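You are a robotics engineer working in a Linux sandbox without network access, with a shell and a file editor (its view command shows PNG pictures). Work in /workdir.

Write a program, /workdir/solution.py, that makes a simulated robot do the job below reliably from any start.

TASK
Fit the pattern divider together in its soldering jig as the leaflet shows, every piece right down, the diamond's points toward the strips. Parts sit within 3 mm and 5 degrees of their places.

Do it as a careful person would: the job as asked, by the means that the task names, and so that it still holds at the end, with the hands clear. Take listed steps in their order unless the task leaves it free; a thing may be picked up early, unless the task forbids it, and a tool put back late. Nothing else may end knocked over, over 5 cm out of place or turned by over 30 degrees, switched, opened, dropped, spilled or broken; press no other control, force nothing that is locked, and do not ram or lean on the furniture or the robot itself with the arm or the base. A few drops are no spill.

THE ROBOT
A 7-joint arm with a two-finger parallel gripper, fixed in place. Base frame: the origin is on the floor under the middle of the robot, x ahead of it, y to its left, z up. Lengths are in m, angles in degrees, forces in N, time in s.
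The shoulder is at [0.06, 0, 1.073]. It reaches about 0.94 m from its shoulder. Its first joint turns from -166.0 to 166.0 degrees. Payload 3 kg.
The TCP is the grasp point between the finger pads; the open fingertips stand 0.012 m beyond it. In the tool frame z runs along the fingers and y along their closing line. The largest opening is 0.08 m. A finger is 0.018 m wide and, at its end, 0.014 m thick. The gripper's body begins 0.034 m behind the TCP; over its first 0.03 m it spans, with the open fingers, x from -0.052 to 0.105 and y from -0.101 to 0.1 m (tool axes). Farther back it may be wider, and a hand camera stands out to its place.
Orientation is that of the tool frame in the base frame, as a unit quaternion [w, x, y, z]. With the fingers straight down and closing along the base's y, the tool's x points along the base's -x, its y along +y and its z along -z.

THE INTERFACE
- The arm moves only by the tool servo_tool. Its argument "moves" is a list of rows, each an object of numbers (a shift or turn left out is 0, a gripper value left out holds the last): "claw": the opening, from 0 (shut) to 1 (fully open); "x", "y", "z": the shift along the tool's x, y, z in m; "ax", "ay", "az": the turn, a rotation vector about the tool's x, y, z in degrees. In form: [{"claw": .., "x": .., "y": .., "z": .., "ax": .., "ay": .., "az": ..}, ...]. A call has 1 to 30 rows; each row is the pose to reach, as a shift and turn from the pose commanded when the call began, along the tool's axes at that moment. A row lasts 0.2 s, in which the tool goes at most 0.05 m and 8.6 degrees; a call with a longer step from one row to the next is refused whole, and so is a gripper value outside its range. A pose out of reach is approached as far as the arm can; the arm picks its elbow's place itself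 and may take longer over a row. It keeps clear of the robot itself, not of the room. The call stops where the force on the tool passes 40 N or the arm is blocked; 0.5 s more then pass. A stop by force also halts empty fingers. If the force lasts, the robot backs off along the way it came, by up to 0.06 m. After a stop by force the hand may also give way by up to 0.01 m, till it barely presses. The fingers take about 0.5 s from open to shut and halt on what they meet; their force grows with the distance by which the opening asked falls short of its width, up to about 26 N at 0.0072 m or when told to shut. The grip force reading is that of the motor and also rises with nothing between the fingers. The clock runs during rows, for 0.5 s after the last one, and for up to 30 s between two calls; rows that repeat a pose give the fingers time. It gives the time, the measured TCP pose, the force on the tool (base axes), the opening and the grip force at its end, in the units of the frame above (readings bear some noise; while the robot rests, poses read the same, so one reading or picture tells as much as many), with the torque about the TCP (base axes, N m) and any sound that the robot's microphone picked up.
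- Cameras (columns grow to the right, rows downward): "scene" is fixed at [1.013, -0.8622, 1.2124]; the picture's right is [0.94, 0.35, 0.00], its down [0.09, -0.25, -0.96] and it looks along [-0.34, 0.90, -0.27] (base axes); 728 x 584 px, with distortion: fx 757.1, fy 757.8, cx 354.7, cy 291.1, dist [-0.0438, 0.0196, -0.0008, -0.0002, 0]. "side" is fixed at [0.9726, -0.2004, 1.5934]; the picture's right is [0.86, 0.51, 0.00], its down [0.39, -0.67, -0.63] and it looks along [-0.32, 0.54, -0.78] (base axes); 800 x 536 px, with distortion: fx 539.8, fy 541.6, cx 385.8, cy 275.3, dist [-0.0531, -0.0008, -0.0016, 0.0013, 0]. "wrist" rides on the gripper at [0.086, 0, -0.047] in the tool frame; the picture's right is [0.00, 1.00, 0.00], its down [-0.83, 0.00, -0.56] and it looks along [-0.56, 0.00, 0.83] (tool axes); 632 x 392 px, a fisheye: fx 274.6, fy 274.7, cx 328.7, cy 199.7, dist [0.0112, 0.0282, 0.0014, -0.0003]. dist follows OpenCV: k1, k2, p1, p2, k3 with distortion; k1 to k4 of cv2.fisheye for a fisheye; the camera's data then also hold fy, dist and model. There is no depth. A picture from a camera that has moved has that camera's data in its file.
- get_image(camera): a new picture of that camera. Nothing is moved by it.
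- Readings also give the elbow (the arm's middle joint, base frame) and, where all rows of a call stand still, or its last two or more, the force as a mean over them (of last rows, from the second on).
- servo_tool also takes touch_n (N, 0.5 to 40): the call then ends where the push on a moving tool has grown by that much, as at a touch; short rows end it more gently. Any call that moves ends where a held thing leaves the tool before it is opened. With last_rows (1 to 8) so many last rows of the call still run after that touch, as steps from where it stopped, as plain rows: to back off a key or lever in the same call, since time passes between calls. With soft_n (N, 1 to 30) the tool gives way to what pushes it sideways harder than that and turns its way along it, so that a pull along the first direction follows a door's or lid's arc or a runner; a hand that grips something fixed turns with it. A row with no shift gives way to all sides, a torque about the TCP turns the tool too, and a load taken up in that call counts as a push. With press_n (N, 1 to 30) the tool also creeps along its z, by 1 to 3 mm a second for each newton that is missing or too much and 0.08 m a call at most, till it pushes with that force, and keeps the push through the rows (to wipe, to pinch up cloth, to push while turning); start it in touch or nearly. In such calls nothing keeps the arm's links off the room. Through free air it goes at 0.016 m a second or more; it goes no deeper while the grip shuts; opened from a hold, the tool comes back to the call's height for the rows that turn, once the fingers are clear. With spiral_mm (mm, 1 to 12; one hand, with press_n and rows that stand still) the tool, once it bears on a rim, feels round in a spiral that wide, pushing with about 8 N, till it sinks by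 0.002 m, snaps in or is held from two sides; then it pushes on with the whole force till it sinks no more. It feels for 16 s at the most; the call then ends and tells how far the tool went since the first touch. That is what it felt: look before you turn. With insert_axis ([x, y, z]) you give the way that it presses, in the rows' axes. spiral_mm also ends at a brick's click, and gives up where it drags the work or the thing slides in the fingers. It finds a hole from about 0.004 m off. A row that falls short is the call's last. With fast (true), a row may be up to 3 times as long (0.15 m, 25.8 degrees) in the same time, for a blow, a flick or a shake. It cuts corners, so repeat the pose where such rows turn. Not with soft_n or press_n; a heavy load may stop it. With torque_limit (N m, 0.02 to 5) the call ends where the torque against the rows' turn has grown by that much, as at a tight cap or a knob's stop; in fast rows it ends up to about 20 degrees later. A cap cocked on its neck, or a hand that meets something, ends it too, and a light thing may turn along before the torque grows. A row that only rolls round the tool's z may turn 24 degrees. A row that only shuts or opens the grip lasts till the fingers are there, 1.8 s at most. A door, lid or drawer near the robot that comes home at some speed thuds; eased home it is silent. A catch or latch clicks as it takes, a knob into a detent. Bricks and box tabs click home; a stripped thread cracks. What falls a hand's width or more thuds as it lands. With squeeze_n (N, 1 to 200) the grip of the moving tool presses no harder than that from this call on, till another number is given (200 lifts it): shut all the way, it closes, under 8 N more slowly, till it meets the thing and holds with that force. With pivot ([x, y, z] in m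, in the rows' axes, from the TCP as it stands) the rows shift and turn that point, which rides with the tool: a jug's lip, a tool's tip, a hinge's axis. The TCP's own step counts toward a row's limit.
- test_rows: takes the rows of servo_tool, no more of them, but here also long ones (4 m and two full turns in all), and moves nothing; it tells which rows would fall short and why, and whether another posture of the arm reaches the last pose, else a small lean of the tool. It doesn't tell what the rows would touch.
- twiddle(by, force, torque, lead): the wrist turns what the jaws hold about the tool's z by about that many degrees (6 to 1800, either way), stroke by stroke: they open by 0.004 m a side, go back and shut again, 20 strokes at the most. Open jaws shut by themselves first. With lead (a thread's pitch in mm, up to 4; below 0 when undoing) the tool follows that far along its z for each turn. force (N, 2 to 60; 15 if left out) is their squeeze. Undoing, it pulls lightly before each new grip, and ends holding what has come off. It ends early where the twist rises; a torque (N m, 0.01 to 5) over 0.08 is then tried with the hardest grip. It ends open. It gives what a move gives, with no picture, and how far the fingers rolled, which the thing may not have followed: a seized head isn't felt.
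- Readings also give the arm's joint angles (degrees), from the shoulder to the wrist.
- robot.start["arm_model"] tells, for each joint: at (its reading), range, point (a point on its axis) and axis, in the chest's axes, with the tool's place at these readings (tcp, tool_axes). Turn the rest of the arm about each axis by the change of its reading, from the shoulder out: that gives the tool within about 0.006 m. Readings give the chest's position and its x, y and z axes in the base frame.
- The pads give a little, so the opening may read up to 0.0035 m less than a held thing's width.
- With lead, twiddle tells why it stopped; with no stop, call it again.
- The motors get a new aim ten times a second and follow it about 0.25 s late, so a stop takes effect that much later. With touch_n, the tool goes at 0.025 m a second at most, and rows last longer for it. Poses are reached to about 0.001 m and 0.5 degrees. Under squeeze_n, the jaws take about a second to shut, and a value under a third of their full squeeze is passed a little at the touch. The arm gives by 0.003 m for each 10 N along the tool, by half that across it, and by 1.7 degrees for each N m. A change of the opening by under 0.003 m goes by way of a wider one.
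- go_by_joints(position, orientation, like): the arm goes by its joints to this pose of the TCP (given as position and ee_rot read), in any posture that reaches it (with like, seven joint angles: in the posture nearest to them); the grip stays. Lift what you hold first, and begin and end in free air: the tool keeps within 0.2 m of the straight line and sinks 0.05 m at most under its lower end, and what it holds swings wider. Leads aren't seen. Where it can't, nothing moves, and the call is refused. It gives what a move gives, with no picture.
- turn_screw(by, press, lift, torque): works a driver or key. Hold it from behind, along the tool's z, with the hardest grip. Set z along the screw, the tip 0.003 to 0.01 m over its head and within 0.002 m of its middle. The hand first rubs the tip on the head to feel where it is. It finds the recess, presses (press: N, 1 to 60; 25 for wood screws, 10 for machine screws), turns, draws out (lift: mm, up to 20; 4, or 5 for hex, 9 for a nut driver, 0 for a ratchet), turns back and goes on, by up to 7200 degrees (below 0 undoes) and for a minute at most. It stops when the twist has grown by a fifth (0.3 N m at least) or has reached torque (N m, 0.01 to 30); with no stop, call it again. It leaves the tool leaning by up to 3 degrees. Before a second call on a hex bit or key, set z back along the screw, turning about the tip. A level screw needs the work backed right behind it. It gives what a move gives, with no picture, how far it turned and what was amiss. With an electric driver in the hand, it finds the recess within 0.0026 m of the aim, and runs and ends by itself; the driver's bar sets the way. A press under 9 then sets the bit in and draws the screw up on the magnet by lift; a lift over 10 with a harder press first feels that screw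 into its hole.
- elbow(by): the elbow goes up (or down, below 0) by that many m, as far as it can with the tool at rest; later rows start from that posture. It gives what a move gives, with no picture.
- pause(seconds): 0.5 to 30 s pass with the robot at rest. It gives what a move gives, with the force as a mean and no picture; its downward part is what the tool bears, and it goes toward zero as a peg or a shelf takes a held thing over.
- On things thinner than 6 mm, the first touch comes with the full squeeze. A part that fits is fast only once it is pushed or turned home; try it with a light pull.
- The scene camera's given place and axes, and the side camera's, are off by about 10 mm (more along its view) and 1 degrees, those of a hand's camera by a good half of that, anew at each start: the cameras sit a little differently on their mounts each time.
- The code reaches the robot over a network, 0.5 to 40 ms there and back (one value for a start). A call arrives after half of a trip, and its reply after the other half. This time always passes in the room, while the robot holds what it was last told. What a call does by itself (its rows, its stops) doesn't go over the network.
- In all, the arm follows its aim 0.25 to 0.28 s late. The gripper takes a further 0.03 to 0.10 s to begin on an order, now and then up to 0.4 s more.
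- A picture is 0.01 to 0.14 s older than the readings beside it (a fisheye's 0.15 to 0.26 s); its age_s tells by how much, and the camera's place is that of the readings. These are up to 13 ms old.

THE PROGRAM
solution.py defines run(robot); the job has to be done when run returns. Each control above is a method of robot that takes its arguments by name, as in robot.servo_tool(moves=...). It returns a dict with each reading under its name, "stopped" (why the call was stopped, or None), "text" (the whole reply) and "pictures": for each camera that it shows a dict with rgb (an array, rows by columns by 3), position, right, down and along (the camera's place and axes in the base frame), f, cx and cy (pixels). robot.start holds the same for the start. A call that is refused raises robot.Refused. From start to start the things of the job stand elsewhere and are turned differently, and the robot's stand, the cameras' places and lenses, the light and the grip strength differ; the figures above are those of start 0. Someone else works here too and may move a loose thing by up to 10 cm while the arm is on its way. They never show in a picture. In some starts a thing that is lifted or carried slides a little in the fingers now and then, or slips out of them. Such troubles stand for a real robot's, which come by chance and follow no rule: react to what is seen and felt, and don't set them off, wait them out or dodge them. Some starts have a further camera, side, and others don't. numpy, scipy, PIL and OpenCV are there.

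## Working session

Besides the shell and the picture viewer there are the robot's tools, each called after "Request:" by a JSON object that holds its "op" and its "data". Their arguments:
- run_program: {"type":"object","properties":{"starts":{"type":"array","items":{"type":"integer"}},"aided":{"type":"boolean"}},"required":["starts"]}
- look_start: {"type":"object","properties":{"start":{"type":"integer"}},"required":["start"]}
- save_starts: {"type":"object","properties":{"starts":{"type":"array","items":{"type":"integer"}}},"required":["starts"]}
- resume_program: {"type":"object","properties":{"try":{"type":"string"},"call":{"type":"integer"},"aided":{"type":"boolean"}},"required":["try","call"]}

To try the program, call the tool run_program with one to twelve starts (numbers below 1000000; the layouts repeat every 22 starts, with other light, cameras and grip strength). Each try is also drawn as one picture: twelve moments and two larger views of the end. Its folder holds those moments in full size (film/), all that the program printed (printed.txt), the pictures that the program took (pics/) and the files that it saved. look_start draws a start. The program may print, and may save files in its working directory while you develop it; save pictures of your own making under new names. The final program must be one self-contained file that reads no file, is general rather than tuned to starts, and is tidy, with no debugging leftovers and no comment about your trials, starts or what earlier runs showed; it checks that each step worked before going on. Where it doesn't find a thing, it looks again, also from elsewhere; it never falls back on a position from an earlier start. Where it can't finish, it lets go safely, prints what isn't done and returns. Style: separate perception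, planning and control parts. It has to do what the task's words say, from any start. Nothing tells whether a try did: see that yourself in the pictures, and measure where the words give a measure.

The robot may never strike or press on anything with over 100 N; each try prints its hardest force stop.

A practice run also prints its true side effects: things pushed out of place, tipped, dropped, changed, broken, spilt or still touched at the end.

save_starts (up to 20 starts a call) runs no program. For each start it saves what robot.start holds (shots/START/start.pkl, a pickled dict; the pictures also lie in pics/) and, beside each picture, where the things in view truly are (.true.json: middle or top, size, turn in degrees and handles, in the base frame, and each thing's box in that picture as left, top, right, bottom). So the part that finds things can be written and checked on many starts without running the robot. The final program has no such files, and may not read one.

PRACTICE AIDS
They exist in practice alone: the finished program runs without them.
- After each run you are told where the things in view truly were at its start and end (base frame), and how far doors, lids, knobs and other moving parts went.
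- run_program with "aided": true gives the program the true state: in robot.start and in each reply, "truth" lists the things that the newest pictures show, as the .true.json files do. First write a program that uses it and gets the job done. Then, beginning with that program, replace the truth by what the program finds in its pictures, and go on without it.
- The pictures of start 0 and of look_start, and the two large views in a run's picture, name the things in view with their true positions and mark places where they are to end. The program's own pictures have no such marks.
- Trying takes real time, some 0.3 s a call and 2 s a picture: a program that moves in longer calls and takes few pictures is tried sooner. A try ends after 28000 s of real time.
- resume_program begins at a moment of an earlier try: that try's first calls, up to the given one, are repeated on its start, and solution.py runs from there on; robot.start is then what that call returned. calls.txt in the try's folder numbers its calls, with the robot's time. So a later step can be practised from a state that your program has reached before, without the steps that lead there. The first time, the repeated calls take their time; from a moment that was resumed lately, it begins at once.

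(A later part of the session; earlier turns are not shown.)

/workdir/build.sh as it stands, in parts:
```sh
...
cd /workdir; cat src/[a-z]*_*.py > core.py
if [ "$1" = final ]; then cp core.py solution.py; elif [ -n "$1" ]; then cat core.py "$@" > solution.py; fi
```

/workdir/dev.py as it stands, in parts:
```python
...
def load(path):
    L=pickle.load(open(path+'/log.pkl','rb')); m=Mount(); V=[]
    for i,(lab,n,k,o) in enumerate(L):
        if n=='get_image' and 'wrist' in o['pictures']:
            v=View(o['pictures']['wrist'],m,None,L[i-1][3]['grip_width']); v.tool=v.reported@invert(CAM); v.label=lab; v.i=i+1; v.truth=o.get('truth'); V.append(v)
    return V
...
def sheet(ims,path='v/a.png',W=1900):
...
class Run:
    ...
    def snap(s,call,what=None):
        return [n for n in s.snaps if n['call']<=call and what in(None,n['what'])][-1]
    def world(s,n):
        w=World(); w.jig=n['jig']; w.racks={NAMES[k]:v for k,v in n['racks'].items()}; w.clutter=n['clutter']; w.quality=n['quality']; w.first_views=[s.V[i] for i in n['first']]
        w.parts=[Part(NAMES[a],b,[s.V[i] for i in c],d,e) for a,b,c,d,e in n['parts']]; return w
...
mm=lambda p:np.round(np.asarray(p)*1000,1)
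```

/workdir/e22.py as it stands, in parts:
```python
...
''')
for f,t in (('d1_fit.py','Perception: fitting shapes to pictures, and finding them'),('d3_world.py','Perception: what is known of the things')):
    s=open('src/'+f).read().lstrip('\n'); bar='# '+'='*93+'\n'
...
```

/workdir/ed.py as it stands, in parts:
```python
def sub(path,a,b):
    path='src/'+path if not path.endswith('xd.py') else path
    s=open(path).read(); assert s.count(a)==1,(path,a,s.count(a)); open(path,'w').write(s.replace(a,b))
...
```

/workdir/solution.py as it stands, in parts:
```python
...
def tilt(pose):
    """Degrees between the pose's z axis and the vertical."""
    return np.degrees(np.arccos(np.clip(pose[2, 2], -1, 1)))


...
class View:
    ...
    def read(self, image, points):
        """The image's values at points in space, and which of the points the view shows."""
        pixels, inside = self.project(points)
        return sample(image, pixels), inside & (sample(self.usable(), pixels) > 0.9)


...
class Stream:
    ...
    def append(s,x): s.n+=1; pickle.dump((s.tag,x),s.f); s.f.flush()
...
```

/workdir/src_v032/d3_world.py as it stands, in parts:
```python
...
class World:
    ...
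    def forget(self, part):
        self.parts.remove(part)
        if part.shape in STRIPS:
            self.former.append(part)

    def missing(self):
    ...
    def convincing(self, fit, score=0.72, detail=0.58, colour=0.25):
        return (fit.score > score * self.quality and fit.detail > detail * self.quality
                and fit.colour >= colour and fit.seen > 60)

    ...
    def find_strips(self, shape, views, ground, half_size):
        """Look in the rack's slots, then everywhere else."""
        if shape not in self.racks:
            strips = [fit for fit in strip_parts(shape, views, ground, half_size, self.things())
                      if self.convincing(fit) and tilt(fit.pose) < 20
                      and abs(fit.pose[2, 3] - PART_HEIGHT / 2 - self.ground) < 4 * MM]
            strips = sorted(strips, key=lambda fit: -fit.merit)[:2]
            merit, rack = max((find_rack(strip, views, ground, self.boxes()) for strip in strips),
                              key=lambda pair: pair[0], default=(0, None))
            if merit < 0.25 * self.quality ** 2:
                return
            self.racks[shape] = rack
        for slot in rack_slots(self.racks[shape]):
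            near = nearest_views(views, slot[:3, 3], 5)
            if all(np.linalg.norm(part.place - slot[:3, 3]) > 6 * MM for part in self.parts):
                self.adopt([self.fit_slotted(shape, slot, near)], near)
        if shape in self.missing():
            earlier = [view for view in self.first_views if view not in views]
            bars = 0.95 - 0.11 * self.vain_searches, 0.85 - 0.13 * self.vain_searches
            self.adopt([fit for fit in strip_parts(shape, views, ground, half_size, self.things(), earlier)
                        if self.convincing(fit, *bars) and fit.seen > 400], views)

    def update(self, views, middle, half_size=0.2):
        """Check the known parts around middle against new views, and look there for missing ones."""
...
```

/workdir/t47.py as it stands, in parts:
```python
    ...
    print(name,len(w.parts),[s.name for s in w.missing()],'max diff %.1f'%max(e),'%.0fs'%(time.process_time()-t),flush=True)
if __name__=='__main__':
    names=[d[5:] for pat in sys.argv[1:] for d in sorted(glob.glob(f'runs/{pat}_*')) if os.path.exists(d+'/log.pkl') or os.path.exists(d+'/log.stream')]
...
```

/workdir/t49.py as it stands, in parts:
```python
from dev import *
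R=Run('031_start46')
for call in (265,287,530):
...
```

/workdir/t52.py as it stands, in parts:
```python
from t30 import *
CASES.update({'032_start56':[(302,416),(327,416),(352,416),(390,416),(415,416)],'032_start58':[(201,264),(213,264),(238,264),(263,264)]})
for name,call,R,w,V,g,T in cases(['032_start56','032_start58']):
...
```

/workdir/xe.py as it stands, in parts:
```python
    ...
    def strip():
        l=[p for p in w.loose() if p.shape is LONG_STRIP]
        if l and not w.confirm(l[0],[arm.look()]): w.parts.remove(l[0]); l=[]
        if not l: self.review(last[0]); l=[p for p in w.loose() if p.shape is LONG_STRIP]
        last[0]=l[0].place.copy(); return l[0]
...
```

```bash
cd /workdir && cat > e23.py <<'EOF'
from ed import *
sub('d3_world.py','''            self.former.append(part)
''','''            self.former.append(replace(part, views=[]))
''')
sub('d3_world.py','''                        if self.convincing(fit, *bars) and fit.seen > 400], views)
''','''                        if self.convincing(fit, *bars) and fit.seen > 400
                        or self.convincing(fit, 0.95, 0.75, 0.9) and fit.seen > 1200], views)
''')
EOF
python e23.py && ./build.sh final && cp -r src src_v033 && python - <<'EOF'
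import re
s=open('solution.py').read()
print(len(s.splitlines()), max(map(len,s.splitlines())), re.findall(r'open\(|pickle|truth|INJECT|Spy|sleep',s))
for l in s.splitlines():
    if '#' in l and not l.startswith('# ===='): print(l[l.index('#'):])
from dev import *
for name,calls in (('032_start56',(302,352)),('032_start58',(201,213)),('031_start46',(287,308))):
    R=Run(name)
    for c in calls:
        n=R.snap(c,'update'); w=R.world(n); N=list(w.parts); w.update([R.V[i] for i in n['views']],n['middle'])
        print(name,c,[(p.shape.name,mm(p.place).tolist(),round(tilt(p.pose))) for p in w.parts if p not in N])
EOF
cat > chk.py <<'EOF'
# measure a try's end state from pasted truth is not needed when films carry it; this only lists printed output
import sys,glob
for d in sorted(glob.glob(f'runs/{sys.argv[1]}_start*')): print(d,open(d+'/printed.txt').read().strip().replace('\n',' | '))
EOF
```

```text
2269 120 []
# Geometry
# Models of the parts and of the hand (sizes in millimetres, origins in the parts' middles)
# where the strips run in the jig
# of strips, rings and diamond
# above the jig's underside, which is its origin
# from the middle of a rack
# degrees by which the handle is rolled when it lies on its side
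# point, tangent, and the normals of the two faces
# surface points by colour
# the parts' poses in the jig, in the order of the leaflet
# how far over its seat a part is stopped if it misses its slots or its cell
# the tool with its fingers straight down
# N, which is no limit
# beyond the TCP
# Perception: pictures and the hand camera's calibration
# its true pose in the reported
# the hues of a grey thing
# a picture that is 1 where the view is to be ignored
# Perception: fitting shapes to pictures, and finding them
# How far a fit may stray from its first pose: shifts (m), then turns (rad), in the part's axes.
# the share of the visible edges that the pictures confirm
# the same for those edges that do not run along the shape's x axis
# the share of the visible surface that has the shape's colours
# the length of the visible edges, in pixels
# the number of views that show a fair part of the shape
# Perception: what is known of the things
# the pictures that show it in this pose
# how often it has been pressed and felt to be right down in its seat
# how often it could not be taken from here
# by the shape of their strips
# strips as they lay before they were taken, moved or lost from sight
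# points on other things that stand up from the bench
# from before anything was moved
# the jig's score: what a right fit reaches with this camera
# after each, a fainter sight of a fallen strip will do
# Planning
# from the shoulder to the wrist's centre, stretched out
# the part of the last joint's range that is used
# the tool in the frame of the hanging part
# the tool's further lean while it takes the part, in degrees
# by how many degrees the part is let go short of upright
# how far over its place the part is let go
# only the very fingertips hold, so both must be right down on the ground
# "seat", "park" or "erect"
# turns the part's pose into the one that the grasp refers to
# the straight way to a grasp, along the fingers
# from the rails' ends to the middle of a strip that is laid flat on them
# an opening that leaves a flat strip a little play
# emptying a rack from its front frees the rails' ends
# Control
# of the position readings, against the camera's poses
# its pose in the tool's frame
# where the last part was taken
# The job
# a usual one, only for the first look
# how often in a row no next step was found
032_start56 302 [('cross strip', [462.3, 523.3, 762.8], 2)]
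032_start56 352 [('cross strip', [462.6, 523.7, 762.2], 2)]
032_start58 201 []
032_start58 213 [('cross strip', [815.2, 286.7, 773.3], 0)]
031_start46 287 [('long strip', [417.6, 586.9, 762.2], 0)]
031_start46 308 [('long strip', [418.5, 586.2, 762.2], 0)]
```

Request:
{"op": "run_program", "data": {"starts": [100,101,102,103,104,105]}}

```text
start 100: the program ran to its end; ended at 554 s after 392 calls; force stops 0; side effects: none; picture: runs/033_start100/film.png
truly, at the start (base frame, m): soldering jig middle [0.587, 0.392, 0.765], turned 127.0 degrees; long brass strip middle [0.513, 0.682, 0.762], turned -45.0 degrees; tinned cross strip middle [0.753, 0.35, 0.762], turned 45.0 degrees; copper ring middle [0.269, 0.59, 0.762], turned 35.0 degrees; long brass strip middle [0.483, 0.653, 0.762], turned -45.0 degrees; tinned cross strip middle [0.783, 0.32, 0.762], turned 45.0 degrees; copper ring middle [0.433, 0.518, 0.762], turned -63.0 degrees; long brass strip middle [0.453, 0.623, 0.762], turned -45.0 degrees; tinned cross strip middle [0.812, 0.291, 0.762], turned 45.0 degrees; copper ring middle [0.391, 0.421, 0.762], turned 38.0 degrees; long brass strip middle [0.424, 0.593, 0.762], turned -45.0 degrees; tinned cross strip middle [0.842, 0.261, 0.762], turned 45.0 degrees; copper ring middle [0.624, 0.171, 0.762], turned 69.0 degrees; copper diamond middle [0.742, 0.123, 0.762], turned 8.0 degrees; bridge handle middle [0.854, 0.192, 0.78], turned -45.0 degrees
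truly, at the end (base frame, m): soldering jig middle [0.587, 0.392, 0.765], turned 127.0 degrees; long brass strip middle [0.527, 0.347, 0.782], turned -53.0 degrees; tinned cross strip middle [0.542, 0.452, 0.782], turned 37.0 degrees; copper ring middle [0.517, 0.402, 0.782], turned -4.0 degrees; long brass strip middle [0.567, 0.377, 0.782], turned -53.0 degrees; tinned cross strip middle [0.571, 0.412, 0.782], turned 37.0 degrees; copper ring middle [0.577, 0.322, 0.782], turned -87.0 degrees; long brass strip middle [0.606, 0.407, 0.782], turned -53.0 degrees; tinned cross strip middle [0.602, 0.372, 0.782], turned 37.0 degrees; copper ring middle [0.657, 0.381, 0.782], turned 30.0 degrees; long brass strip middle [0.647, 0.437, 0.782], turned -53.0 degrees; tinned cross strip middle [0.632, 0.332, 0.782], turned 37.0 degrees; copper ring middle [0.597, 0.462, 0.782], turned 91.0 degrees; copper diamond middle [0.587, 0.394, 0.782], turned 82.0 degrees; bridge handle middle [0.587, 0.392, 0.817], turned -53.0 degrees; divider board middle [0.601, 0.417, 0.75], turned -45.0 degrees
The divider is fitted together.

start 101: the program ran to its end; ended at 511 s after 356 calls; force stops 0; side effects: none; picture: runs/033_start101/film.png
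truly, at the start (base frame, m): soldering jig middle [0.608, 0.424, 0.765], turned -45.0 degrees; long brass strip middle [0.513, 0.682, 0.762], turned -45.0 degrees; tinned cross strip middle [0.753, 0.35, 0.762], turned 45.0 degrees; copper ring middle [0.235, 0.596, 0.758], turned 127.0 degrees; long brass strip middle [0.483, 0.653, 0.762], turned -45.0 degrees; tinned cross strip middle [0.783, 0.32, 0.762], turned 45.0 degrees; copper ring middle [0.313, 0.558, 0.762], turned -11.0 degrees; long brass strip middle [0.453, 0.623, 0.762], turned -45.0 degrees; tinned cross strip middle [0.812, 0.291, 0.762], turned 45.0 degrees; copper ring middle [0.391, 0.433, 0.762], turned 86.0 degrees; long brass strip middle [0.424, 0.593, 0.762], turned -45.0 degrees; tinned cross strip middle [0.842, 0.261, 0.762], turned 45.0 degrees; copper ring middle [0.644, 0.179, 0.762], turned 127.0 degrees; copper diamond middle [0.753, 0.173, 0.762], turned -148.0 degrees; bridge handle middle [0.906, 0.254, 0.776], turned -40.0 degrees; divider board middle [0.601, 0.417, 0.75], turned -45.0 degrees
truly, at the end (base frame, m): soldering jig middle [0.608, 0.424, 0.765], turned -45.0 degrees; long brass strip middle [0.555, 0.371, 0.782], turned -45.0 degrees; tinned cross strip middle [0.555, 0.477, 0.782], turned 45.0 degrees; copper ring middle [0.538, 0.425, 0.782], turned 69.0 degrees; long brass strip middle [0.591, 0.407, 0.782], turned -45.0 degrees; tinned cross strip middle [0.591, 0.443, 0.782], turned 45.0 degrees; copper ring middle [0.609, 0.353, 0.782], turned -40.0 degrees; long brass strip middle [0.626, 0.442, 0.782], turned -45.0 degrees; tinned cross strip middle [0.626, 0.407, 0.782], turned 45.0 degrees; copper ring middle [0.68, 0.424, 0.782], turned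 53.0 degrees; long brass strip middle [0.662, 0.477, 0.782], turned -45.0 degrees; tinned cross strip middle [0.662, 0.371, 0.782], turned 45.0 degrees; copper ring middle [0.608, 0.496, 0.782], turned 157.0 degrees; copper diamond middle [0.608, 0.426, 0.782], turned -90.0 degrees; bridge handle middle [0.609, 0.424, 0.817], turned -45.0 degrees; divider board middle [0.601, 0.417, 0.75], turned -45.0 degrees
The divider is fitted together.

start 102: the program ran to its end; ended at 535 s after 359 calls; force stops 0; side effects: none; picture: runs/033_start102/film.png
truly, at the start (base frame, m): soldering jig middle [0.608, 0.424, 0.765], turned -45.0 degrees; long brass strip middle [0.513, 0.682, 0.762], turned -45.0 degrees; tinned cross strip middle [0.753, 0.35, 0.762], turned 45.0 degrees; copper ring middle [0.317, 0.614, 0.762], turned -72.0 degrees; long brass strip middle [0.483, 0.653, 0.762], turned -45.0 degrees; tinned cross strip middle [0.783, 0.32, 0.762], turned 45.0 degrees; copper ring middle [0.385, 0.566, 0.762], turned -52.0 degrees; long brass strip middle [0.453, 0.623, 0.762], turned -45.0 degrees; tinned cross strip middle [0.812, 0.291, 0.762], turned 45.0 degrees; copper ring middle [0.43, 0.385, 0.762], turned -165.0 degrees; long brass strip middle [0.424, 0.593, 0.762], turned -45.0 degrees; tinned cross strip middle [0.842, 0.261, 0.762], turned 45.0 degrees; copper ring middle [0.672, 0.252, 0.762], turned -156.0 degrees; copper diamond middle [0.673, 0.158, 0.762], turned -154.0 degrees; bridge handle middle [0.854, 0.192, 0.78], turned -45.0 degrees
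truly, at the end (base frame, m): soldering jig middle [0.609, 0.425, 0.765], turned -45.0 degrees; long brass strip middle [0.555, 0.372, 0.782], turned -45.0 degrees; tinned cross strip middle [0.555, 0.477, 0.782], turned 45.0 degrees; copper ring middle [0.537, 0.424, 0.782], turned -101.0 degrees; long brass strip middle [0.591, 0.407, 0.782], turned -45.0 degrees; tinned cross strip middle [0.591, 0.442, 0.782], turned 45.0 degrees; copper ring middle [0.609, 0.495, 0.782], turned -67.0 degrees; long brass strip middle [0.626, 0.442, 0.782], turned -45.0 degrees; tinned cross strip middle [0.626, 0.406, 0.782], turned 45.0 degrees; copper ring middle [0.679, 0.425, 0.782], turned -180.0 degrees; long brass strip middle [0.662, 0.477, 0.782], turned -45.0 degrees; tinned cross strip middle [0.661, 0.371, 0.782], turned 45.0 degrees; copper ring middle [0.609, 0.354, 0.782], turned -157.0 degrees; copper diamond middle [0.609, 0.425, 0.782], turned -90.0 degrees; bridge handle middle [0.608, 0.424, 0.817], turned -45.0 degrees; divider board middle [0.602, 0.418, 0.75], turned -45.0 degrees
Mishap: the long strip is not in the fingers.
The divider is fitted together.

start 103: the program ran to its end; ended at 641 s after 449 calls; force stops 0; side effects: none; picture: runs/033_start103/film.png
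truly, at the start (base frame, m): soldering jig middle [0.573, 0.389, 0.765], turned -45.0 degrees; long brass strip middle [0.477, 0.647, 0.762], turned -45.0 degrees; tinned cross strip middle [0.718, 0.315, 0.762], turned 45.0 degrees; copper ring middle [0.268, 0.6, 0.762], turned 40.0 degrees; long brass strip middle [0.448, 0.617, 0.762], turned -45.0 degrees; tinned cross strip middle [0.747, 0.285, 0.762], turned 45.0 degrees; copper ring middle [0.245, 0.486, 0.762], turned 72.0 degrees; long brass strip middle [0.418, 0.588, 0.762], turned -45.0 degrees; tinned cross strip middle [0.777, 0.255, 0.762], turned 45.0 degrees; copper ring middle [0.373, 0.387, 0.762], turned 50.0 degrees; long brass strip middle [0.388, 0.558, 0.762], turned -45.0 degrees; tinned cross strip middle [0.807, 0.226, 0.762], turned 45.0 degrees; copper ring middle [0.515, 0.243, 0.762], turned 50.0 degrees; copper diamond middle [0.616, 0.09, 0.759], turned 158.0 degrees; bridge handle middle [0.792, 0.07, 0.776], turned 178.0 degrees; divider board middle [0.566, 0.382, 0.75], turned -45.0 degrees
truly, at the end (base frame, m): soldering jig middle [0.573, 0.389, 0.765], turned -45.0 degrees; long brass strip middle [0.52, 0.336, 0.782], turned -45.0 degrees; tinned cross strip middle [0.52, 0.442, 0.782], turned 45.0 degrees; copper ring middle [0.503, 0.388, 0.782], turned 10.0 degrees; long brass strip middle [0.555, 0.371, 0.782], turned -45.0 degrees; tinned cross strip middle [0.555, 0.406, 0.782], turned 45.0 degrees; copper ring middle [0.573, 0.319, 0.782], turned 27.0 degrees; long brass strip middle [0.59, 0.406, 0.782], turned -45.0 degrees; tinned cross strip middle [0.59, 0.371, 0.782], turned 45.0 degrees; copper ring middle [0.572, 0.459, 0.782], turned 50.0 degrees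; long brass strip middle [0.626, 0.442, 0.782], turned -45.0 degrees; tinned cross strip middle [0.626, 0.336, 0.782], turned 45.0 degrees; copper ring middle [0.643, 0.388, 0.782], turned 45.0 degrees; copper diamond middle [0.572, 0.388, 0.782], turned -180.0 degrees; bridge handle middle [0.573, 0.389, 0.817], turned 135.0 degrees; divider board middle [0.566, 0.382, 0.75], turned -45.0 degrees
Mishap: the long strip is not in the fingers.
Mishap: the ring is not in the fingers.
Mishap: the diamond is not in the fingers.
Mishap: the diamond is not in the fingers.
The divider is fitted together.

start 104: the program ran to its end; ended at 550 s after 383 calls; force stops 0; side effects: none; picture: runs/033_start104/film.png
truly, at the start (base frame, m): soldering jig middle [0.499, 0.366, 0.765], turned -143.0 degrees; long brass strip middle [0.442, 0.682, 0.762], turned -45.0 degrees; tinned cross strip middle [0.682, 0.35, 0.762], turned 45.0 degrees; copper ring middle [0.209, 0.54, 0.762], turned -41.0 degrees; long brass strip middle [0.412, 0.653, 0.762], turned -45.0 degrees; tinned cross strip middle [0.712, 0.32, 0.762], turned 45.0 degrees; copper ring middle [0.269, 0.46, 0.762], turned 101.0 degrees; long brass strip middle [0.383, 0.623, 0.762], turned -45.0 degrees; tinned cross strip middle [0.742, 0.291, 0.762], turned 45.0 degrees; copper ring middle [0.355, 0.472, 0.762], turned -45.0 degrees; long brass strip middle [0.353, 0.593, 0.762], turned -45.0 degrees; tinned cross strip middle [0.771, 0.261, 0.762], turned 45.0 degrees; copper ring middle [0.583, 0.237, 0.762], turned -45.0 degrees; copper diamond middle [0.638, 0.197, 0.762], turned -129.0 degrees; bridge handle middle [0.75, 0.155, 0.78], turned -29.0 degrees
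truly, at the end (base frame, m): soldering jig middle [0.499, 0.366, 0.765], turned -143.0 degrees; long brass strip middle [0.455, 0.427, 0.782], turned -144.0 degrees; tinned cross strip middle [0.56, 0.411, 0.782], turned 127.0 degrees; copper ring middle [0.488, 0.296, 0.782], turned -80.0 degrees; long brass strip middle [0.484, 0.387, 0.782], turned -143.0 degrees; tinned cross strip middle [0.519, 0.381, 0.782], turned 127.0 degrees; copper ring middle [0.428, 0.377, 0.782], turned 91.0 degrees; long brass strip middle [0.514, 0.346, 0.782], turned -144.0 degrees; tinned cross strip middle [0.479, 0.351, 0.782], turned 127.0 degrees; copper ring middle [0.509, 0.436, 0.782], turned -68.0 degrees; long brass strip middle [0.544, 0.306, 0.782], turned -144.0 degrees; tinned cross strip middle [0.439, 0.322, 0.782], turned 127.0 degrees; copper ring middle [0.569, 0.356, 0.782], turned -38.0 degrees; copper diamond middle [0.501, 0.366, 0.782], turned -98.0 degrees; bridge handle middle [0.5, 0.367, 0.817], turned 36.0 degrees; divider board middle [0.53, 0.417, 0.75], turned -45.0 degrees
Mishap: the handle is no longer where it was.
The divider is fitted together.

start 105: the program ran to its end; ended at 509 s after 351 calls; force stops 0; side effects: none; picture: runs/033_start105/film.png
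truly, at the start (base frame, m): soldering jig middle [0.608, 0.424, 0.765], turned -45.0 degrees; long brass strip middle [0.513, 0.682, 0.762], turned -45.0 degrees; tinned cross strip middle [0.753, 0.35, 0.762], turned 45.0 degrees; copper ring middle [0.242, 0.678, 0.753], turned -127.0 degrees; long brass strip middle [0.483, 0.653, 0.762], turned -45.0 degrees; tinned cross strip middle [0.783, 0.32, 0.762], turned 45.0 degrees; copper ring middle [0.358, 0.595, 0.762], turned 64.0 degrees; long brass strip middle [0.453, 0.623, 0.762], turned -45.0 degrees; tinned cross strip middle [0.812, 0.291, 0.762], turned 45.0 degrees; copper ring middle [0.388, 0.419, 0.762], turned 46.0 degrees; long brass strip middle [0.424, 0.593, 0.762], turned -45.0 degrees; tinned cross strip middle [0.842, 0.261, 0.762], turned 45.0 degrees; copper ring middle [0.626, 0.184, 0.762], turned -3.0 degrees; copper diamond middle [0.725, 0.146, 0.762], turned 64.0 degrees; bridge handle middle [0.815, 0.093, 0.776], turned -67.0 degrees
truly, at the end (base frame, m): soldering jig middle [0.608, 0.424, 0.765], turned -45.0 degrees; long brass strip middle [0.555, 0.372, 0.782], turned -45.0 degrees; tinned cross strip middle [0.555, 0.478, 0.782], turned 45.0 degrees; copper ring middle [0.538, 0.425, 0.782], turned -156.0 degrees; long brass strip middle [0.59, 0.408, 0.782], turned -45.0 degrees; tinned cross strip middle [0.591, 0.442, 0.782], turned 45.0 degrees; copper ring middle [0.608, 0.354, 0.782], turned 34.0 degrees; long brass strip middle [0.626, 0.443, 0.782], turned -45.0 degrees; tinned cross strip middle [0.626, 0.408, 0.782], turned 45.0 degrees; copper ring middle [0.678, 0.425, 0.782], turned 32.0 degrees; long brass strip middle [0.661, 0.478, 0.782], turned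 -45.0 degrees; tinned cross strip middle [0.661, 0.372, 0.782], turned 45.0 degrees; copper ring middle [0.608, 0.495, 0.782], turned 27.0 degrees; copper diamond middle [0.608, 0.425, 0.782], turned 90.0 degrees; bridge handle middle [0.608, 0.425, 0.817], turned -45.0 degrees; divider board middle [0.601, 0.417, 0.75], turned -45.0 degrees
The divider is fitted together.
```

```bash
cd /workdir; ls runs/033_start103 runs/033_start103/film | head -40; cmp solution.py runs/033_start103/solution.py && echo identical; tail -5 runs/033_start103/calls.txt | cut -c1-200
```

```text
runs/033_start103:
calls.txt
film
film.png
pics
printed.txt
solution.py

runs/033_start103/film:
00_0s.png
01_23s.png
02_80s.png
03_102s.png
04_129s.png
05_163s.png
06_215s.png
07_269s.png
08_334s.png
09_414s.png
10_537s.png
11_641s.png
identical
445 636.8 s servo_tool
446 637.9 s pause
447 637.9 s get_image
448 640.1 s servo_tool
449 641.2 s servo_tool
```

View /workdir/runs/033_start103/film.png

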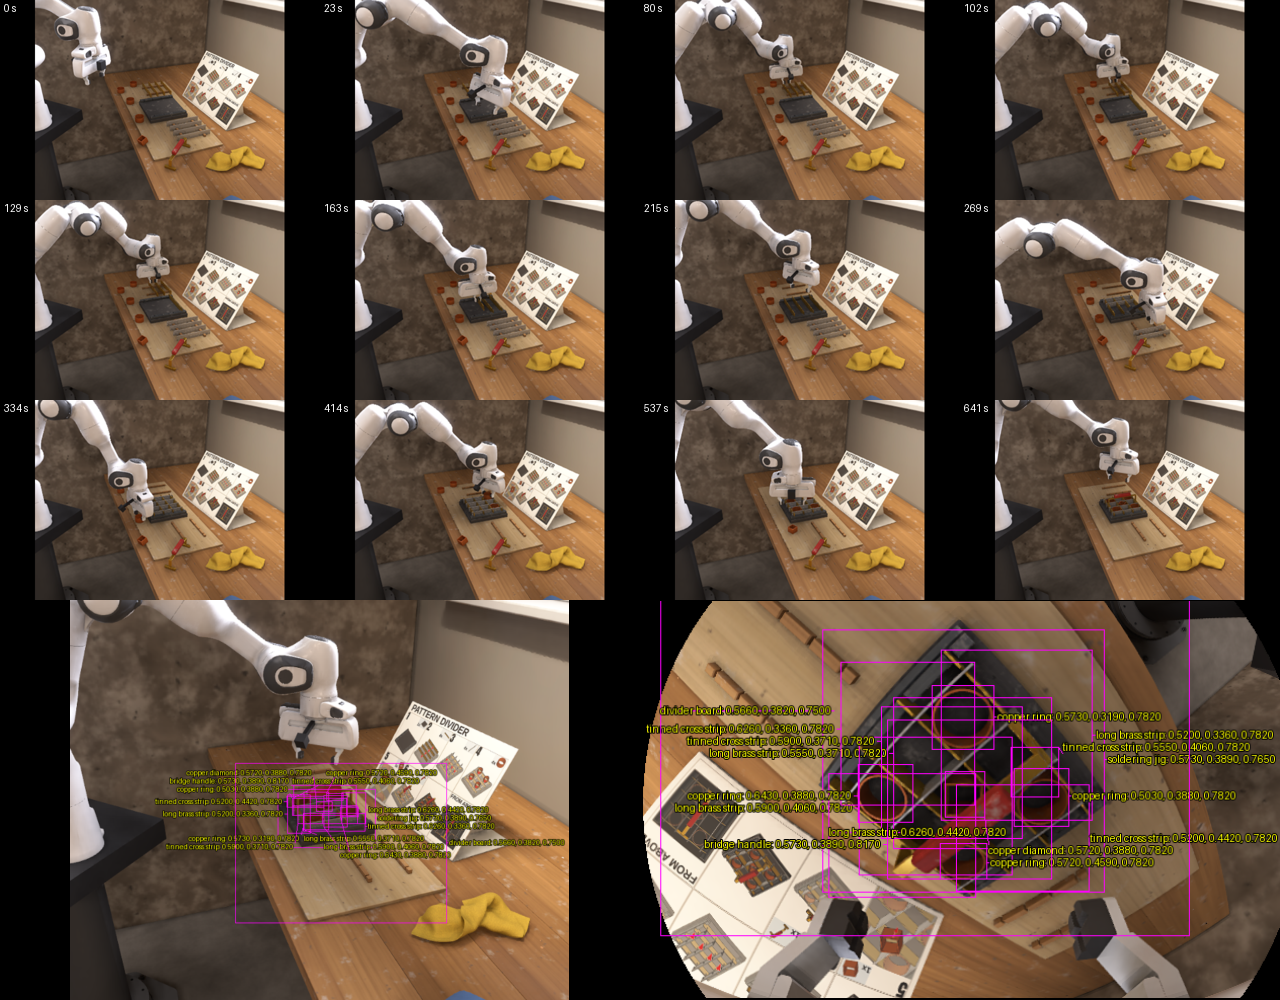

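Request:
{"op": "run_program", "data": {"starts": [106,107,108,109,110,111]}}

```text
start 106: the program ran to its end; ended at 533 s after 348 calls; force stops 0; side effects: none; picture: runs/034_start106/film.png
truly, at the start (base frame, m): soldering jig middle [0.702, 0.288, 0.765], turned 47.0 degrees; long brass strip middle [0.583, 0.541, 0.762], turned -45.0 degrees; tinned cross strip middle [0.824, 0.209, 0.762], turned 45.0 degrees; copper ring middle [0.372, 0.362, 0.762], turned 85.0 degrees; long brass strip middle [0.554, 0.511, 0.762], turned -45.0 degrees; tinned cross strip middle [0.853, 0.179, 0.762], turned 45.0 degrees; copper ring middle [0.482, 0.342, 0.762], turned -56.0 degrees; long brass strip middle [0.524, 0.482, 0.762], turned -45.0 degrees; tinned cross strip middle [0.883, 0.149, 0.762], turned 45.0 degrees; copper ring middle [0.442, 0.272, 0.761], turned 129.0 degrees; long brass strip middle [0.494, 0.452, 0.762], turned -45.0 degrees; tinned cross strip middle [0.913, 0.119, 0.762], turned 45.0 degrees; copper ring middle [0.625, 0.085, 0.76], turned 39.0 degrees; copper diamond middle [0.75, -0.039, 0.76], turned -84.0 degrees; bridge handle middle [0.897, -0.011, 0.78], turned 148.0 degrees; divider board middle [0.672, 0.276, 0.75], turned -45.0 degrees
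truly, at the end (base frame, m): soldering jig middle [0.702, 0.288, 0.765], turned 47.0 degrees; long brass strip middle [0.648, 0.339, 0.782], turned -133.0 degrees; tinned cross strip middle [0.754, 0.343, 0.782], turned 137.0 degrees; copper ring middle [0.773, 0.291, 0.782], turned 57.0 degrees; long brass strip middle [0.685, 0.305, 0.782], turned -133.0 degrees; tinned cross strip middle [0.72, 0.306, 0.782], turned 137.0 degrees; copper ring middle [0.701, 0.359, 0.782], turned -70.0 degrees; long brass strip middle [0.721, 0.271, 0.782], turned -133.0 degrees; tinned cross strip middle [0.686, 0.27, 0.782], turned 136.0 degrees; copper ring middle [0.632, 0.285, 0.782], turned 147.0 degrees; long brass strip middle [0.757, 0.237, 0.782], turned -133.0 degrees; tinned cross strip middle [0.651, 0.234, 0.782], turned 137.0 degrees; copper ring middle [0.705, 0.218, 0.782], turned 47.0 degrees; copper diamond middle [0.703, 0.289, 0.782], turned 2.0 degrees; bridge handle middle [0.703, 0.288, 0.817], turned -133.0 degrees; divider board middle [0.672, 0.276, 0.75], turned -45.0 degrees
The divider is fitted together.

start 107: the program ran to its end; ended at 600 s after 427 calls; force stops 0; side effects: none; picture: runs/034_start107/film.png
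truly, at the start (base frame, m): soldering jig middle [0.565, 0.383, 0.765], turned -145.0 degrees; long brass strip middle [0.513, 0.682, 0.762], turned -45.0 degrees; tinned cross strip middle [0.753, 0.35, 0.762], turned 45.0 degrees; copper ring middle [0.315, 0.583, 0.762], turned -45.0 degrees; long brass strip middle [0.483, 0.653, 0.762], turned -45.0 degrees; tinned cross strip middle [0.783, 0.32, 0.762], turned 45.0 degrees; copper ring middle [0.286, 0.508, 0.762], turned 70.0 degrees; long brass strip middle [0.453, 0.623, 0.762], turned -45.0 degrees; tinned cross strip middle [0.812, 0.291, 0.762], turned 45.0 degrees; copper ring middle [0.426, 0.472, 0.762], turned -45.0 degrees; long brass strip middle [0.424, 0.593, 0.762], turned -45.0 degrees; tinned cross strip middle [0.842, 0.261, 0.762], turned 45.0 degrees; copper ring middle [0.621, 0.141, 0.758], turned -139.0 degrees; copper diamond middle [0.738, 0.165, 0.762], turned 158.0 degrees; bridge handle middle [0.837, 0.151, 0.78], turned 144.0 degrees
truly, at the end (base frame, m): soldering jig middle [0.565, 0.383, 0.765], turned -145.0 degrees; long brass strip middle [0.522, 0.444, 0.782], turned -145.0 degrees; tinned cross strip middle [0.627, 0.425, 0.782], turned 125.0 degrees; copper ring middle [0.496, 0.396, 0.782], turned -55.0 degrees; long brass strip middle [0.551, 0.403, 0.782], turned -145.0 degrees; tinned cross strip middle [0.586, 0.397, 0.782], turned 125.0 degrees; copper ring middle [0.635, 0.37, 0.782], turned 45.0 degrees; long brass strip middle [0.579, 0.362, 0.782], turned -145.0 degrees; tinned cross strip middle [0.545, 0.369, 0.782], turned 125.0 degrees; copper ring middle [0.577, 0.452, 0.782], turned -55.0 degrees; long brass strip middle [0.608, 0.321, 0.782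], turned -145.0 degrees; tinned cross strip middle [0.503, 0.34, 0.782], turned 125.0 degrees; copper ring middle [0.553, 0.314, 0.782], turned -120.0 degrees; copper diamond middle [0.567, 0.383, 0.782], turned -101.0 degrees; bridge handle middle [0.565, 0.383, 0.817], turned -145.0 degrees; divider board middle [0.601, 0.417, 0.75], turned -45.0 degrees
The divider is fitted together.

start 108: the program ran to its end; ended at 37 s after 21 calls; force stops 0; side effects: none; picture: runs/034_start108/film.png
truly, at the start (base frame, m): soldering jig middle [0.58, 0.414, 0.765], turned -138.0 degrees; long brass strip middle [0.513, 0.682, 0.762], turned -45.0 degrees; tinned cross strip middle [0.753, 0.35, 0.762], turned 45.0 degrees; copper ring middle [0.286, 0.62, 0.762], turned -35.0 degrees; long brass strip middle [0.483, 0.653, 0.762], turned -45.0 degrees; tinned cross strip middle [0.783, 0.32, 0.762], turned 45.0 degrees; copper ring middle [0.339, 0.554, 0.762], turned -53.0 degrees; long brass strip middle [0.453, 0.623, 0.762], turned -45.0 degrees; tinned cross strip middle [0.812, 0.291, 0.762], turned 45.0 degrees; copper ring middle [0.426, 0.472, 0.762], turned -45.0 degrees; long brass strip middle [0.424, 0.593, 0.762], turned -45.0 degrees; tinned cross strip middle [0.842, 0.261, 0.762], turned 45.0 degrees; copper ring middle [0.63, 0.211, 0.762], turned -168.0 degrees; copper diamond middle [0.771, 0.161, 0.762], turned -13.0 degrees; bridge handle middle [0.918, 0.114, 0.757], turned 137.0 degrees; divider board middle [0.601, 0.417, 0.75], turned -45.0 degrees
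truly, at the end (base frame, m): soldering jig middle [0.58, 0.414, 0.765], turned -138.0 degrees; long brass strip middle [0.513, 0.682, 0.762], turned -45.0 degrees; tinned cross strip middle [0.753, 0.35, 0.762], turned 45.0 degrees; copper ring middle [0.286, 0.62, 0.762], turned -35.0 degrees; long brass strip middle [0.483, 0.653, 0.762], turned -45.0 degrees; tinned cross strip middle [0.783, 0.32, 0.762], turned 45.0 degrees; copper ring middle [0.339, 0.554, 0.762], turned -53.0 degrees; long brass strip middle [0.453, 0.623, 0.762], turned -45.0 degrees; tinned cross strip middle [0.812, 0.291, 0.762], turned 45.0 degrees; copper ring middle [0.426, 0.472, 0.762], turned -45.0 degrees; long brass strip middle [0.424, 0.593, 0.762], turned -45.0 degrees; tinned cross strip middle [0.842, 0.261, 0.762], turned 45.0 degrees; copper ring middle [0.63, 0.211, 0.762], turned -168.0 degrees; copper diamond middle [0.771, 0.161, 0.762], turned -13.0 degrees; bridge handle middle [0.918, 0.114, 0.757], turned 137.0 degrees
Stopped: the arm was stopped: stopped in row 14: the arm was blocked (hand on something outside); the commanded pose is now the measured one.
Not fitted: 4 of 4 long strip pieces.
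Not fitted: 4 of 4 cross strip pieces.
Not fitted: 4 of 4 ring pieces.
Not fitted: 1 of 1 diamond pieces.
Not fitted: 1 of 1 handle pieces.

start 109: the program ran to its end; ended at 526 s after 362 calls; force stops 0; side effects: none; picture: runs/034_start109/film.png
truly, at the start (base frame, m): soldering jig middle [0.573, 0.46, 0.765], turned -45.0 degrees; long brass strip middle [0.477, 0.718, 0.762], turned -45.0 degrees; tinned cross strip middle [0.718, 0.385, 0.762], turned 45.0 degrees; copper ring middle [0.257, 0.612, 0.762], turned -5.0 degrees; long brass strip middle [0.448, 0.688, 0.762], turned -45.0 degrees; tinned cross strip middle [0.747, 0.356, 0.762], turned 45.0 degrees; copper ring middle [0.365, 0.578, 0.762], turned -150.0 degrees; long brass strip middle [0.418, 0.658, 0.762], turned -45.0 degrees; tinned cross strip middle [0.777, 0.326, 0.762], turned 45.0 degrees; copper ring middle [0.395, 0.401, 0.762], turned -44.0 degrees; long brass strip middle [0.388, 0.629, 0.762], turned -45.0 degrees; tinned cross strip middle [0.807, 0.296, 0.762], turned 45.0 degrees; copper ring middle [0.588, 0.255, 0.762], turned 113.0 degrees; copper diamond middle [0.598, 0.163, 0.753], turned 22.0 degrees; bridge handle middle [0.82, 0.206, 0.78], turned 128.0 degrees; divider board middle [0.566, 0.453, 0.75], turned -45.0 degrees
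truly, at the end (base frame, m): soldering jig middle [0.573, 0.46, 0.765], turned -45.0 degrees; long brass strip middle [0.52, 0.406, 0.782], turned -45.0 degrees; tinned cross strip middle [0.52, 0.513, 0.782], turned 45.0 degrees; copper ring middle [0.503, 0.46, 0.782], turned -35.0 degrees; long brass strip middle [0.556, 0.442, 0.782], turned -45.0 degrees; tinned cross strip middle [0.555, 0.477, 0.782], turned 45.0 degrees; copper ring middle [0.573, 0.39, 0.782], turned -179.0 degrees; long brass strip middle [0.591, 0.477, 0.782], turned -45.0 degrees; tinned cross strip middle [0.591, 0.442, 0.782], turned 45.0 degrees; copper ring middle [0.644, 0.459, 0.782], turned -43.0 degrees; long brass strip middle [0.626, 0.513, 0.782], turned -45.0 degrees; tinned cross strip middle [0.626, 0.407, 0.782], turned 45.0 degrees; copper ring middle [0.573, 0.53, 0.782], turned 127.0 degrees; copper diamond middle [0.572, 0.46, 0.782], turned 90.0 degrees; bridge handle middle [0.574, 0.459, 0.817], turned 135.0 degrees; divider board middle [0.566, 0.453, 0.75], turned -45.0 degrees
The divider is fitted together.

start 110: the program ran to its end; ended at 520 s after 353 calls; force stops 0; side effects: none; picture: runs/034_start110/film.png
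truly, at the start (base frame, m): soldering jig middle [0.614, 0.395, 0.765], turned 136.0 degrees; long brass strip middle [0.548, 0.647, 0.762], turned -45.0 degrees; tinned cross strip middle [0.788, 0.315, 0.762], turned 45.0 degrees; copper ring middle [0.277, 0.505, 0.76], turned -54.0 degrees; long brass strip middle [0.518, 0.617, 0.762], turned -45.0 degrees; tinned cross strip middle [0.818, 0.285, 0.762], turned 45.0 degrees; copper ring middle [0.337, 0.43, 0.758], turned -25.0 degrees; long brass strip middle [0.489, 0.588, 0.762], turned -45.0 degrees; tinned cross strip middle [0.848, 0.255, 0.762], turned 45.0 degrees; copper ring middle [0.409, 0.352, 0.757], turned 54.0 degrees; long brass strip middle [0.459, 0.558, 0.762], turned -45.0 degrees; tinned cross strip middle [0.878, 0.226, 0.762], turned 45.0 degrees; copper ring middle [0.596, 0.183, 0.76], turned -167.0 degrees; copper diamond middle [0.742, 0.141, 0.762], turned -37.0 degrees; bridge handle middle [0.85, 0.064, 0.776], turned 162.0 degrees; divider board middle [0.636, 0.382, 0.75], turned -45.0 degrees
truly, at the end (base frame, m): soldering jig middle [0.614, 0.395, 0.765], turned 136.0 degrees; long brass strip middle [0.561, 0.341, 0.782], turned -44.0 degrees; tinned cross strip middle [0.56, 0.447, 0.782], turned 46.0 degrees; copper ring middle [0.543, 0.395, 0.782], turned -24.0 degrees; long brass strip middle [0.596, 0.377, 0.782], turned -44.0 degrees; tinned cross strip middle [0.596, 0.412, 0.782], turned 46.0 degrees; copper ring middle [0.614, 0.325, 0.782], turned -12.0 degrees; long brass strip middle [0.631, 0.413, 0.782], turned -44.0 degrees; tinned cross strip middle [0.632, 0.377, 0.782], turned 46.0 degrees; copper ring middle [0.685, 0.395, 0.782], turned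 68.0 degrees; long brass strip middle [0.666, 0.449, 0.782], turned -44.0 degrees; tinned cross strip middle [0.667, 0.343, 0.782], turned 45.0 degrees; copper ring middle [0.612, 0.465, 0.782], turned -138.0 degrees; copper diamond middle [0.614, 0.396, 0.782], turned 1.0 degrees; bridge handle middle [0.614, 0.395, 0.817], turned 136.0 degrees; divider board middle [0.636, 0.382, 0.75], turned -45.0 degrees
The divider is fitted together.

start 111: the program ran to its end; ended at 509 s after 352 calls; force stops 0; side effects: none; picture: runs/034_start111/film.png
truly, at the start (base frame, m): soldering jig middle [0.573, 0.389, 0.765], turned -45.0 degrees; long brass strip middle [0.477, 0.647, 0.762], turned -45.0 degrees; tinned cross strip middle [0.718, 0.315, 0.762], turned 45.0 degrees; copper ring middle [0.221, 0.536, 0.762], turned 180.0 degrees; long brass strip middle [0.448, 0.617, 0.762], turned -45.0 degrees; tinned cross strip middle [0.747, 0.285, 0.762], turned 45.0 degrees; copper ring middle [0.322, 0.533, 0.762], turned 128.0 degrees; long brass strip middle [0.418, 0.588, 0.762], turned -45.0 degrees; tinned cross strip middle [0.777, 0.255, 0.762], turned 45.0 degrees; copper ring middle [0.351, 0.35, 0.759], turned 47.0 degrees; long brass strip middle [0.388, 0.558, 0.762], turned -45.0 degrees; tinned cross strip middle [0.807, 0.226, 0.762], turned 45.0 degrees; copper ring middle [0.535, 0.167, 0.759], turned 107.0 degrees; copper diamond middle [0.692, 0.083, 0.762], turned 140.0 degrees; bridge handle middle [0.819, 0.157, 0.78], turned -45.0 degrees
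truly, at the end (base frame, m): soldering jig middle [0.573, 0.389, 0.765], turned -45.0 degrees; long brass strip middle [0.52, 0.336, 0.782], turned -45.0 degrees; tinned cross strip middle [0.519, 0.442, 0.782], turned 45.0 degrees; copper ring middle [0.572, 0.46, 0.782], turned 150.0 degrees; long brass strip middle [0.555, 0.371, 0.782], turned -45.0 degrees; tinned cross strip middle [0.555, 0.406, 0.782], turned 45.0 degrees; copper ring middle [0.643, 0.389, 0.782], turned 99.0 degrees; long brass strip middle [0.591, 0.406, 0.782], turned -45.0 degrees; tinned cross strip middle [0.591, 0.371, 0.782], turned 45.0 degrees; copper ring middle [0.502, 0.389, 0.782], turned 77.0 degrees; long brass strip middle [0.626, 0.441, 0.782], turned -45.0 degrees; tinned cross strip middle [0.626, 0.336, 0.782], turned 45.0 degrees; copper ring middle [0.572, 0.318, 0.782], turned 119.0 degrees; copper diamond middle [0.573, 0.389, 0.782], turned -180.0 degrees; bridge handle middle [0.573, 0.389, 0.817], turned -45.0 degrees; divider board middle [0.566, 0.382, 0.75], turned -45.0 degrees
The divider is fitted together.
```

```bash
cd /workdir; cat runs/034_start108/calls.txt; ls runs/034_start108/pics runs/034_start108/film
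```

```text
1 3.5 s servo_tool
2 4.6 s pause
3 4.6 s get_image
4 8.5 s servo_tool
5 9.6 s pause
6 9.6 s get_image
7 12.8 s servo_tool
8 13.9 s pause
9 13.9 s get_image
10 16.9 s servo_tool
11 18.0 s pause
12 18.0 s get_image
13 22.6 s servo_tool
14 23.5 s servo_tool
15 24.6 s pause
16 24.6 s get_image
17 29.3 s servo_tool
18 31.6 s servo_tool
19 32.7 s pause
20 32.7 s get_image
21 36.9 s servo_tool
runs/034_start108/film:
00_0s.png
01_9s.png
02_9s.png
03_14s.png
04_14s.png
05_23s.png
06_23s.png
07_29s.png
08_29s.png
09_37s.png
10_37s.png
11_37s.png

runs/034_start108/pics:
000_scene.json
000_scene.png
000_side.json
000_side.png
000_wrist.json
000_wrist.png
003_wrist.json
003_wrist.png
007_wrist.json
007_wrist.png
011_wrist.json
011_wrist.png
014_wrist.json
014_wrist.png
019_wrist.json
019_wrist.png
024_wrist.json
024_wrist.png
```

View /workdir/runs/034_start108/film.png

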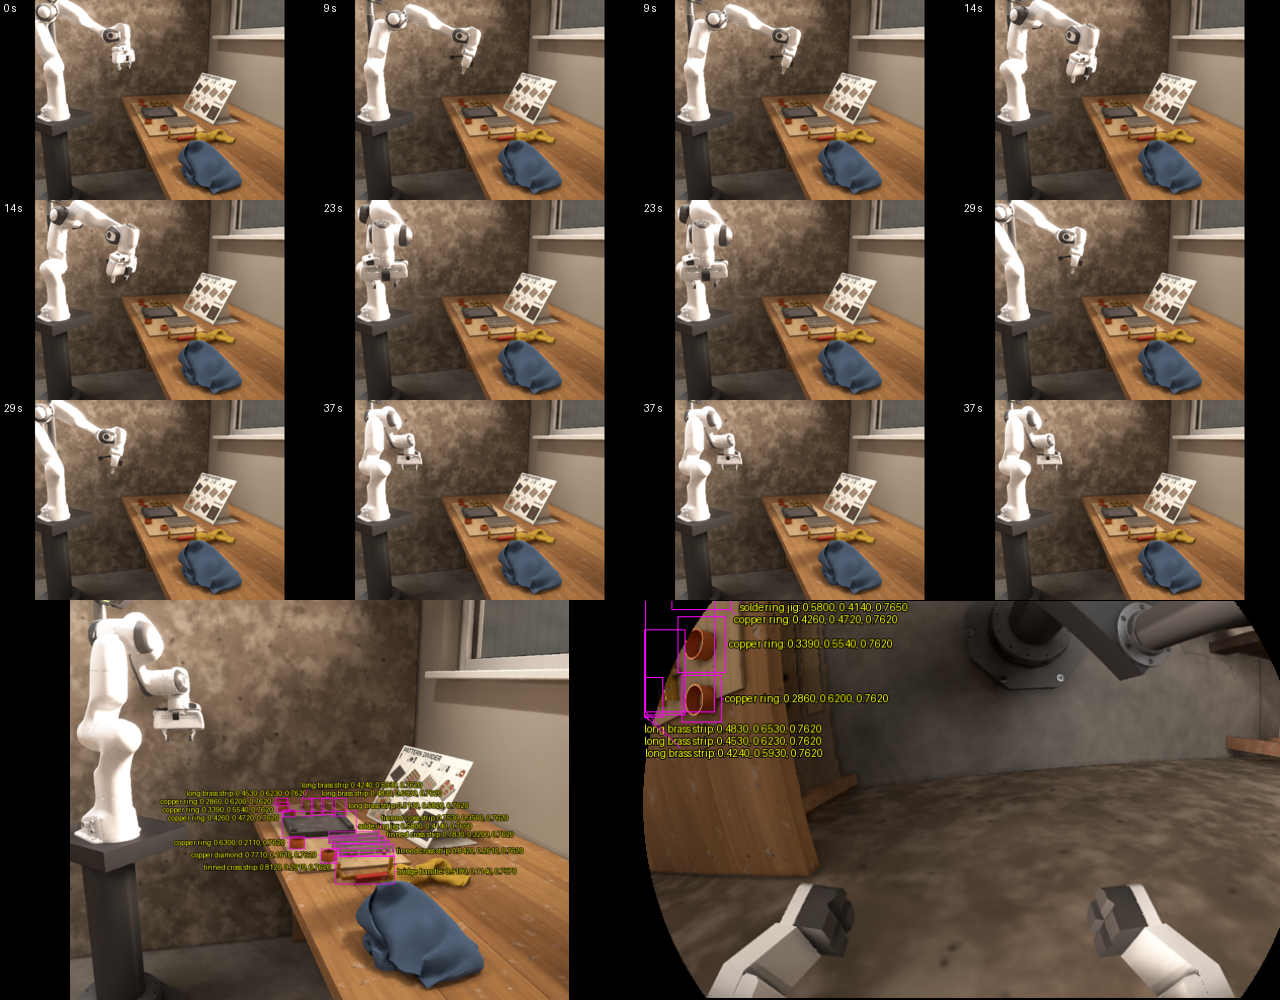

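```bash
cd /workdir && cat > t53.py <<'EOF'
from dev import *
import json,glob
def pic(f):
    j=json.load(open(f[:-4]+'.json')); j['rgb']=cv2.imread(f)[...,::-1].copy(); return j
if __name__=='__main__':
    ims=[]
    for f in sorted(glob.glob('runs/034_start108/pics/*.png')):
        p=pic(f); print(f[-14:],np.array(p['position']),np.array(p['along']))
        im=cv2.resize(p['rgb'][...,::-1],(632,392)); cv2.putText(im,f[-13:-4],(5,20),0,.7,(0,255,255),2); ims.append(im)
    sheet(ims,W=1920)
EOF
python t53.py
```

```text
/000_scene.png [ 1.464 -1.033  1.248] [-0.509  0.83  -0.227]
s/000_side.png [ 0.888 -0.341  1.951] [-0.222  0.513 -0.829]
/000_wrist.png [0.283 0.316 1.11 ] [ 0.563  0.001 -0.827]
/003_wrist.png [ 0.232 -0.02   1.116] [ 0.277 -0.03  -0.96 ]
/007_wrist.png [0.446 0.303 1.116] [ 0.217  0.174 -0.961]
/011_wrist.png [0.523 0.002 1.115] [ 0.278 -0.    -0.961]
/014_wrist.png [0.439 0.265 1.117] [ 0.232  0.162 -0.959]
/019_wrist.png [ 0.438 -0.265  1.116] [ 0.231 -0.156 -0.96 ]
/024_wrist.png [0.22  0.433 1.117] [ 0.103  0.268 -0.958]
```

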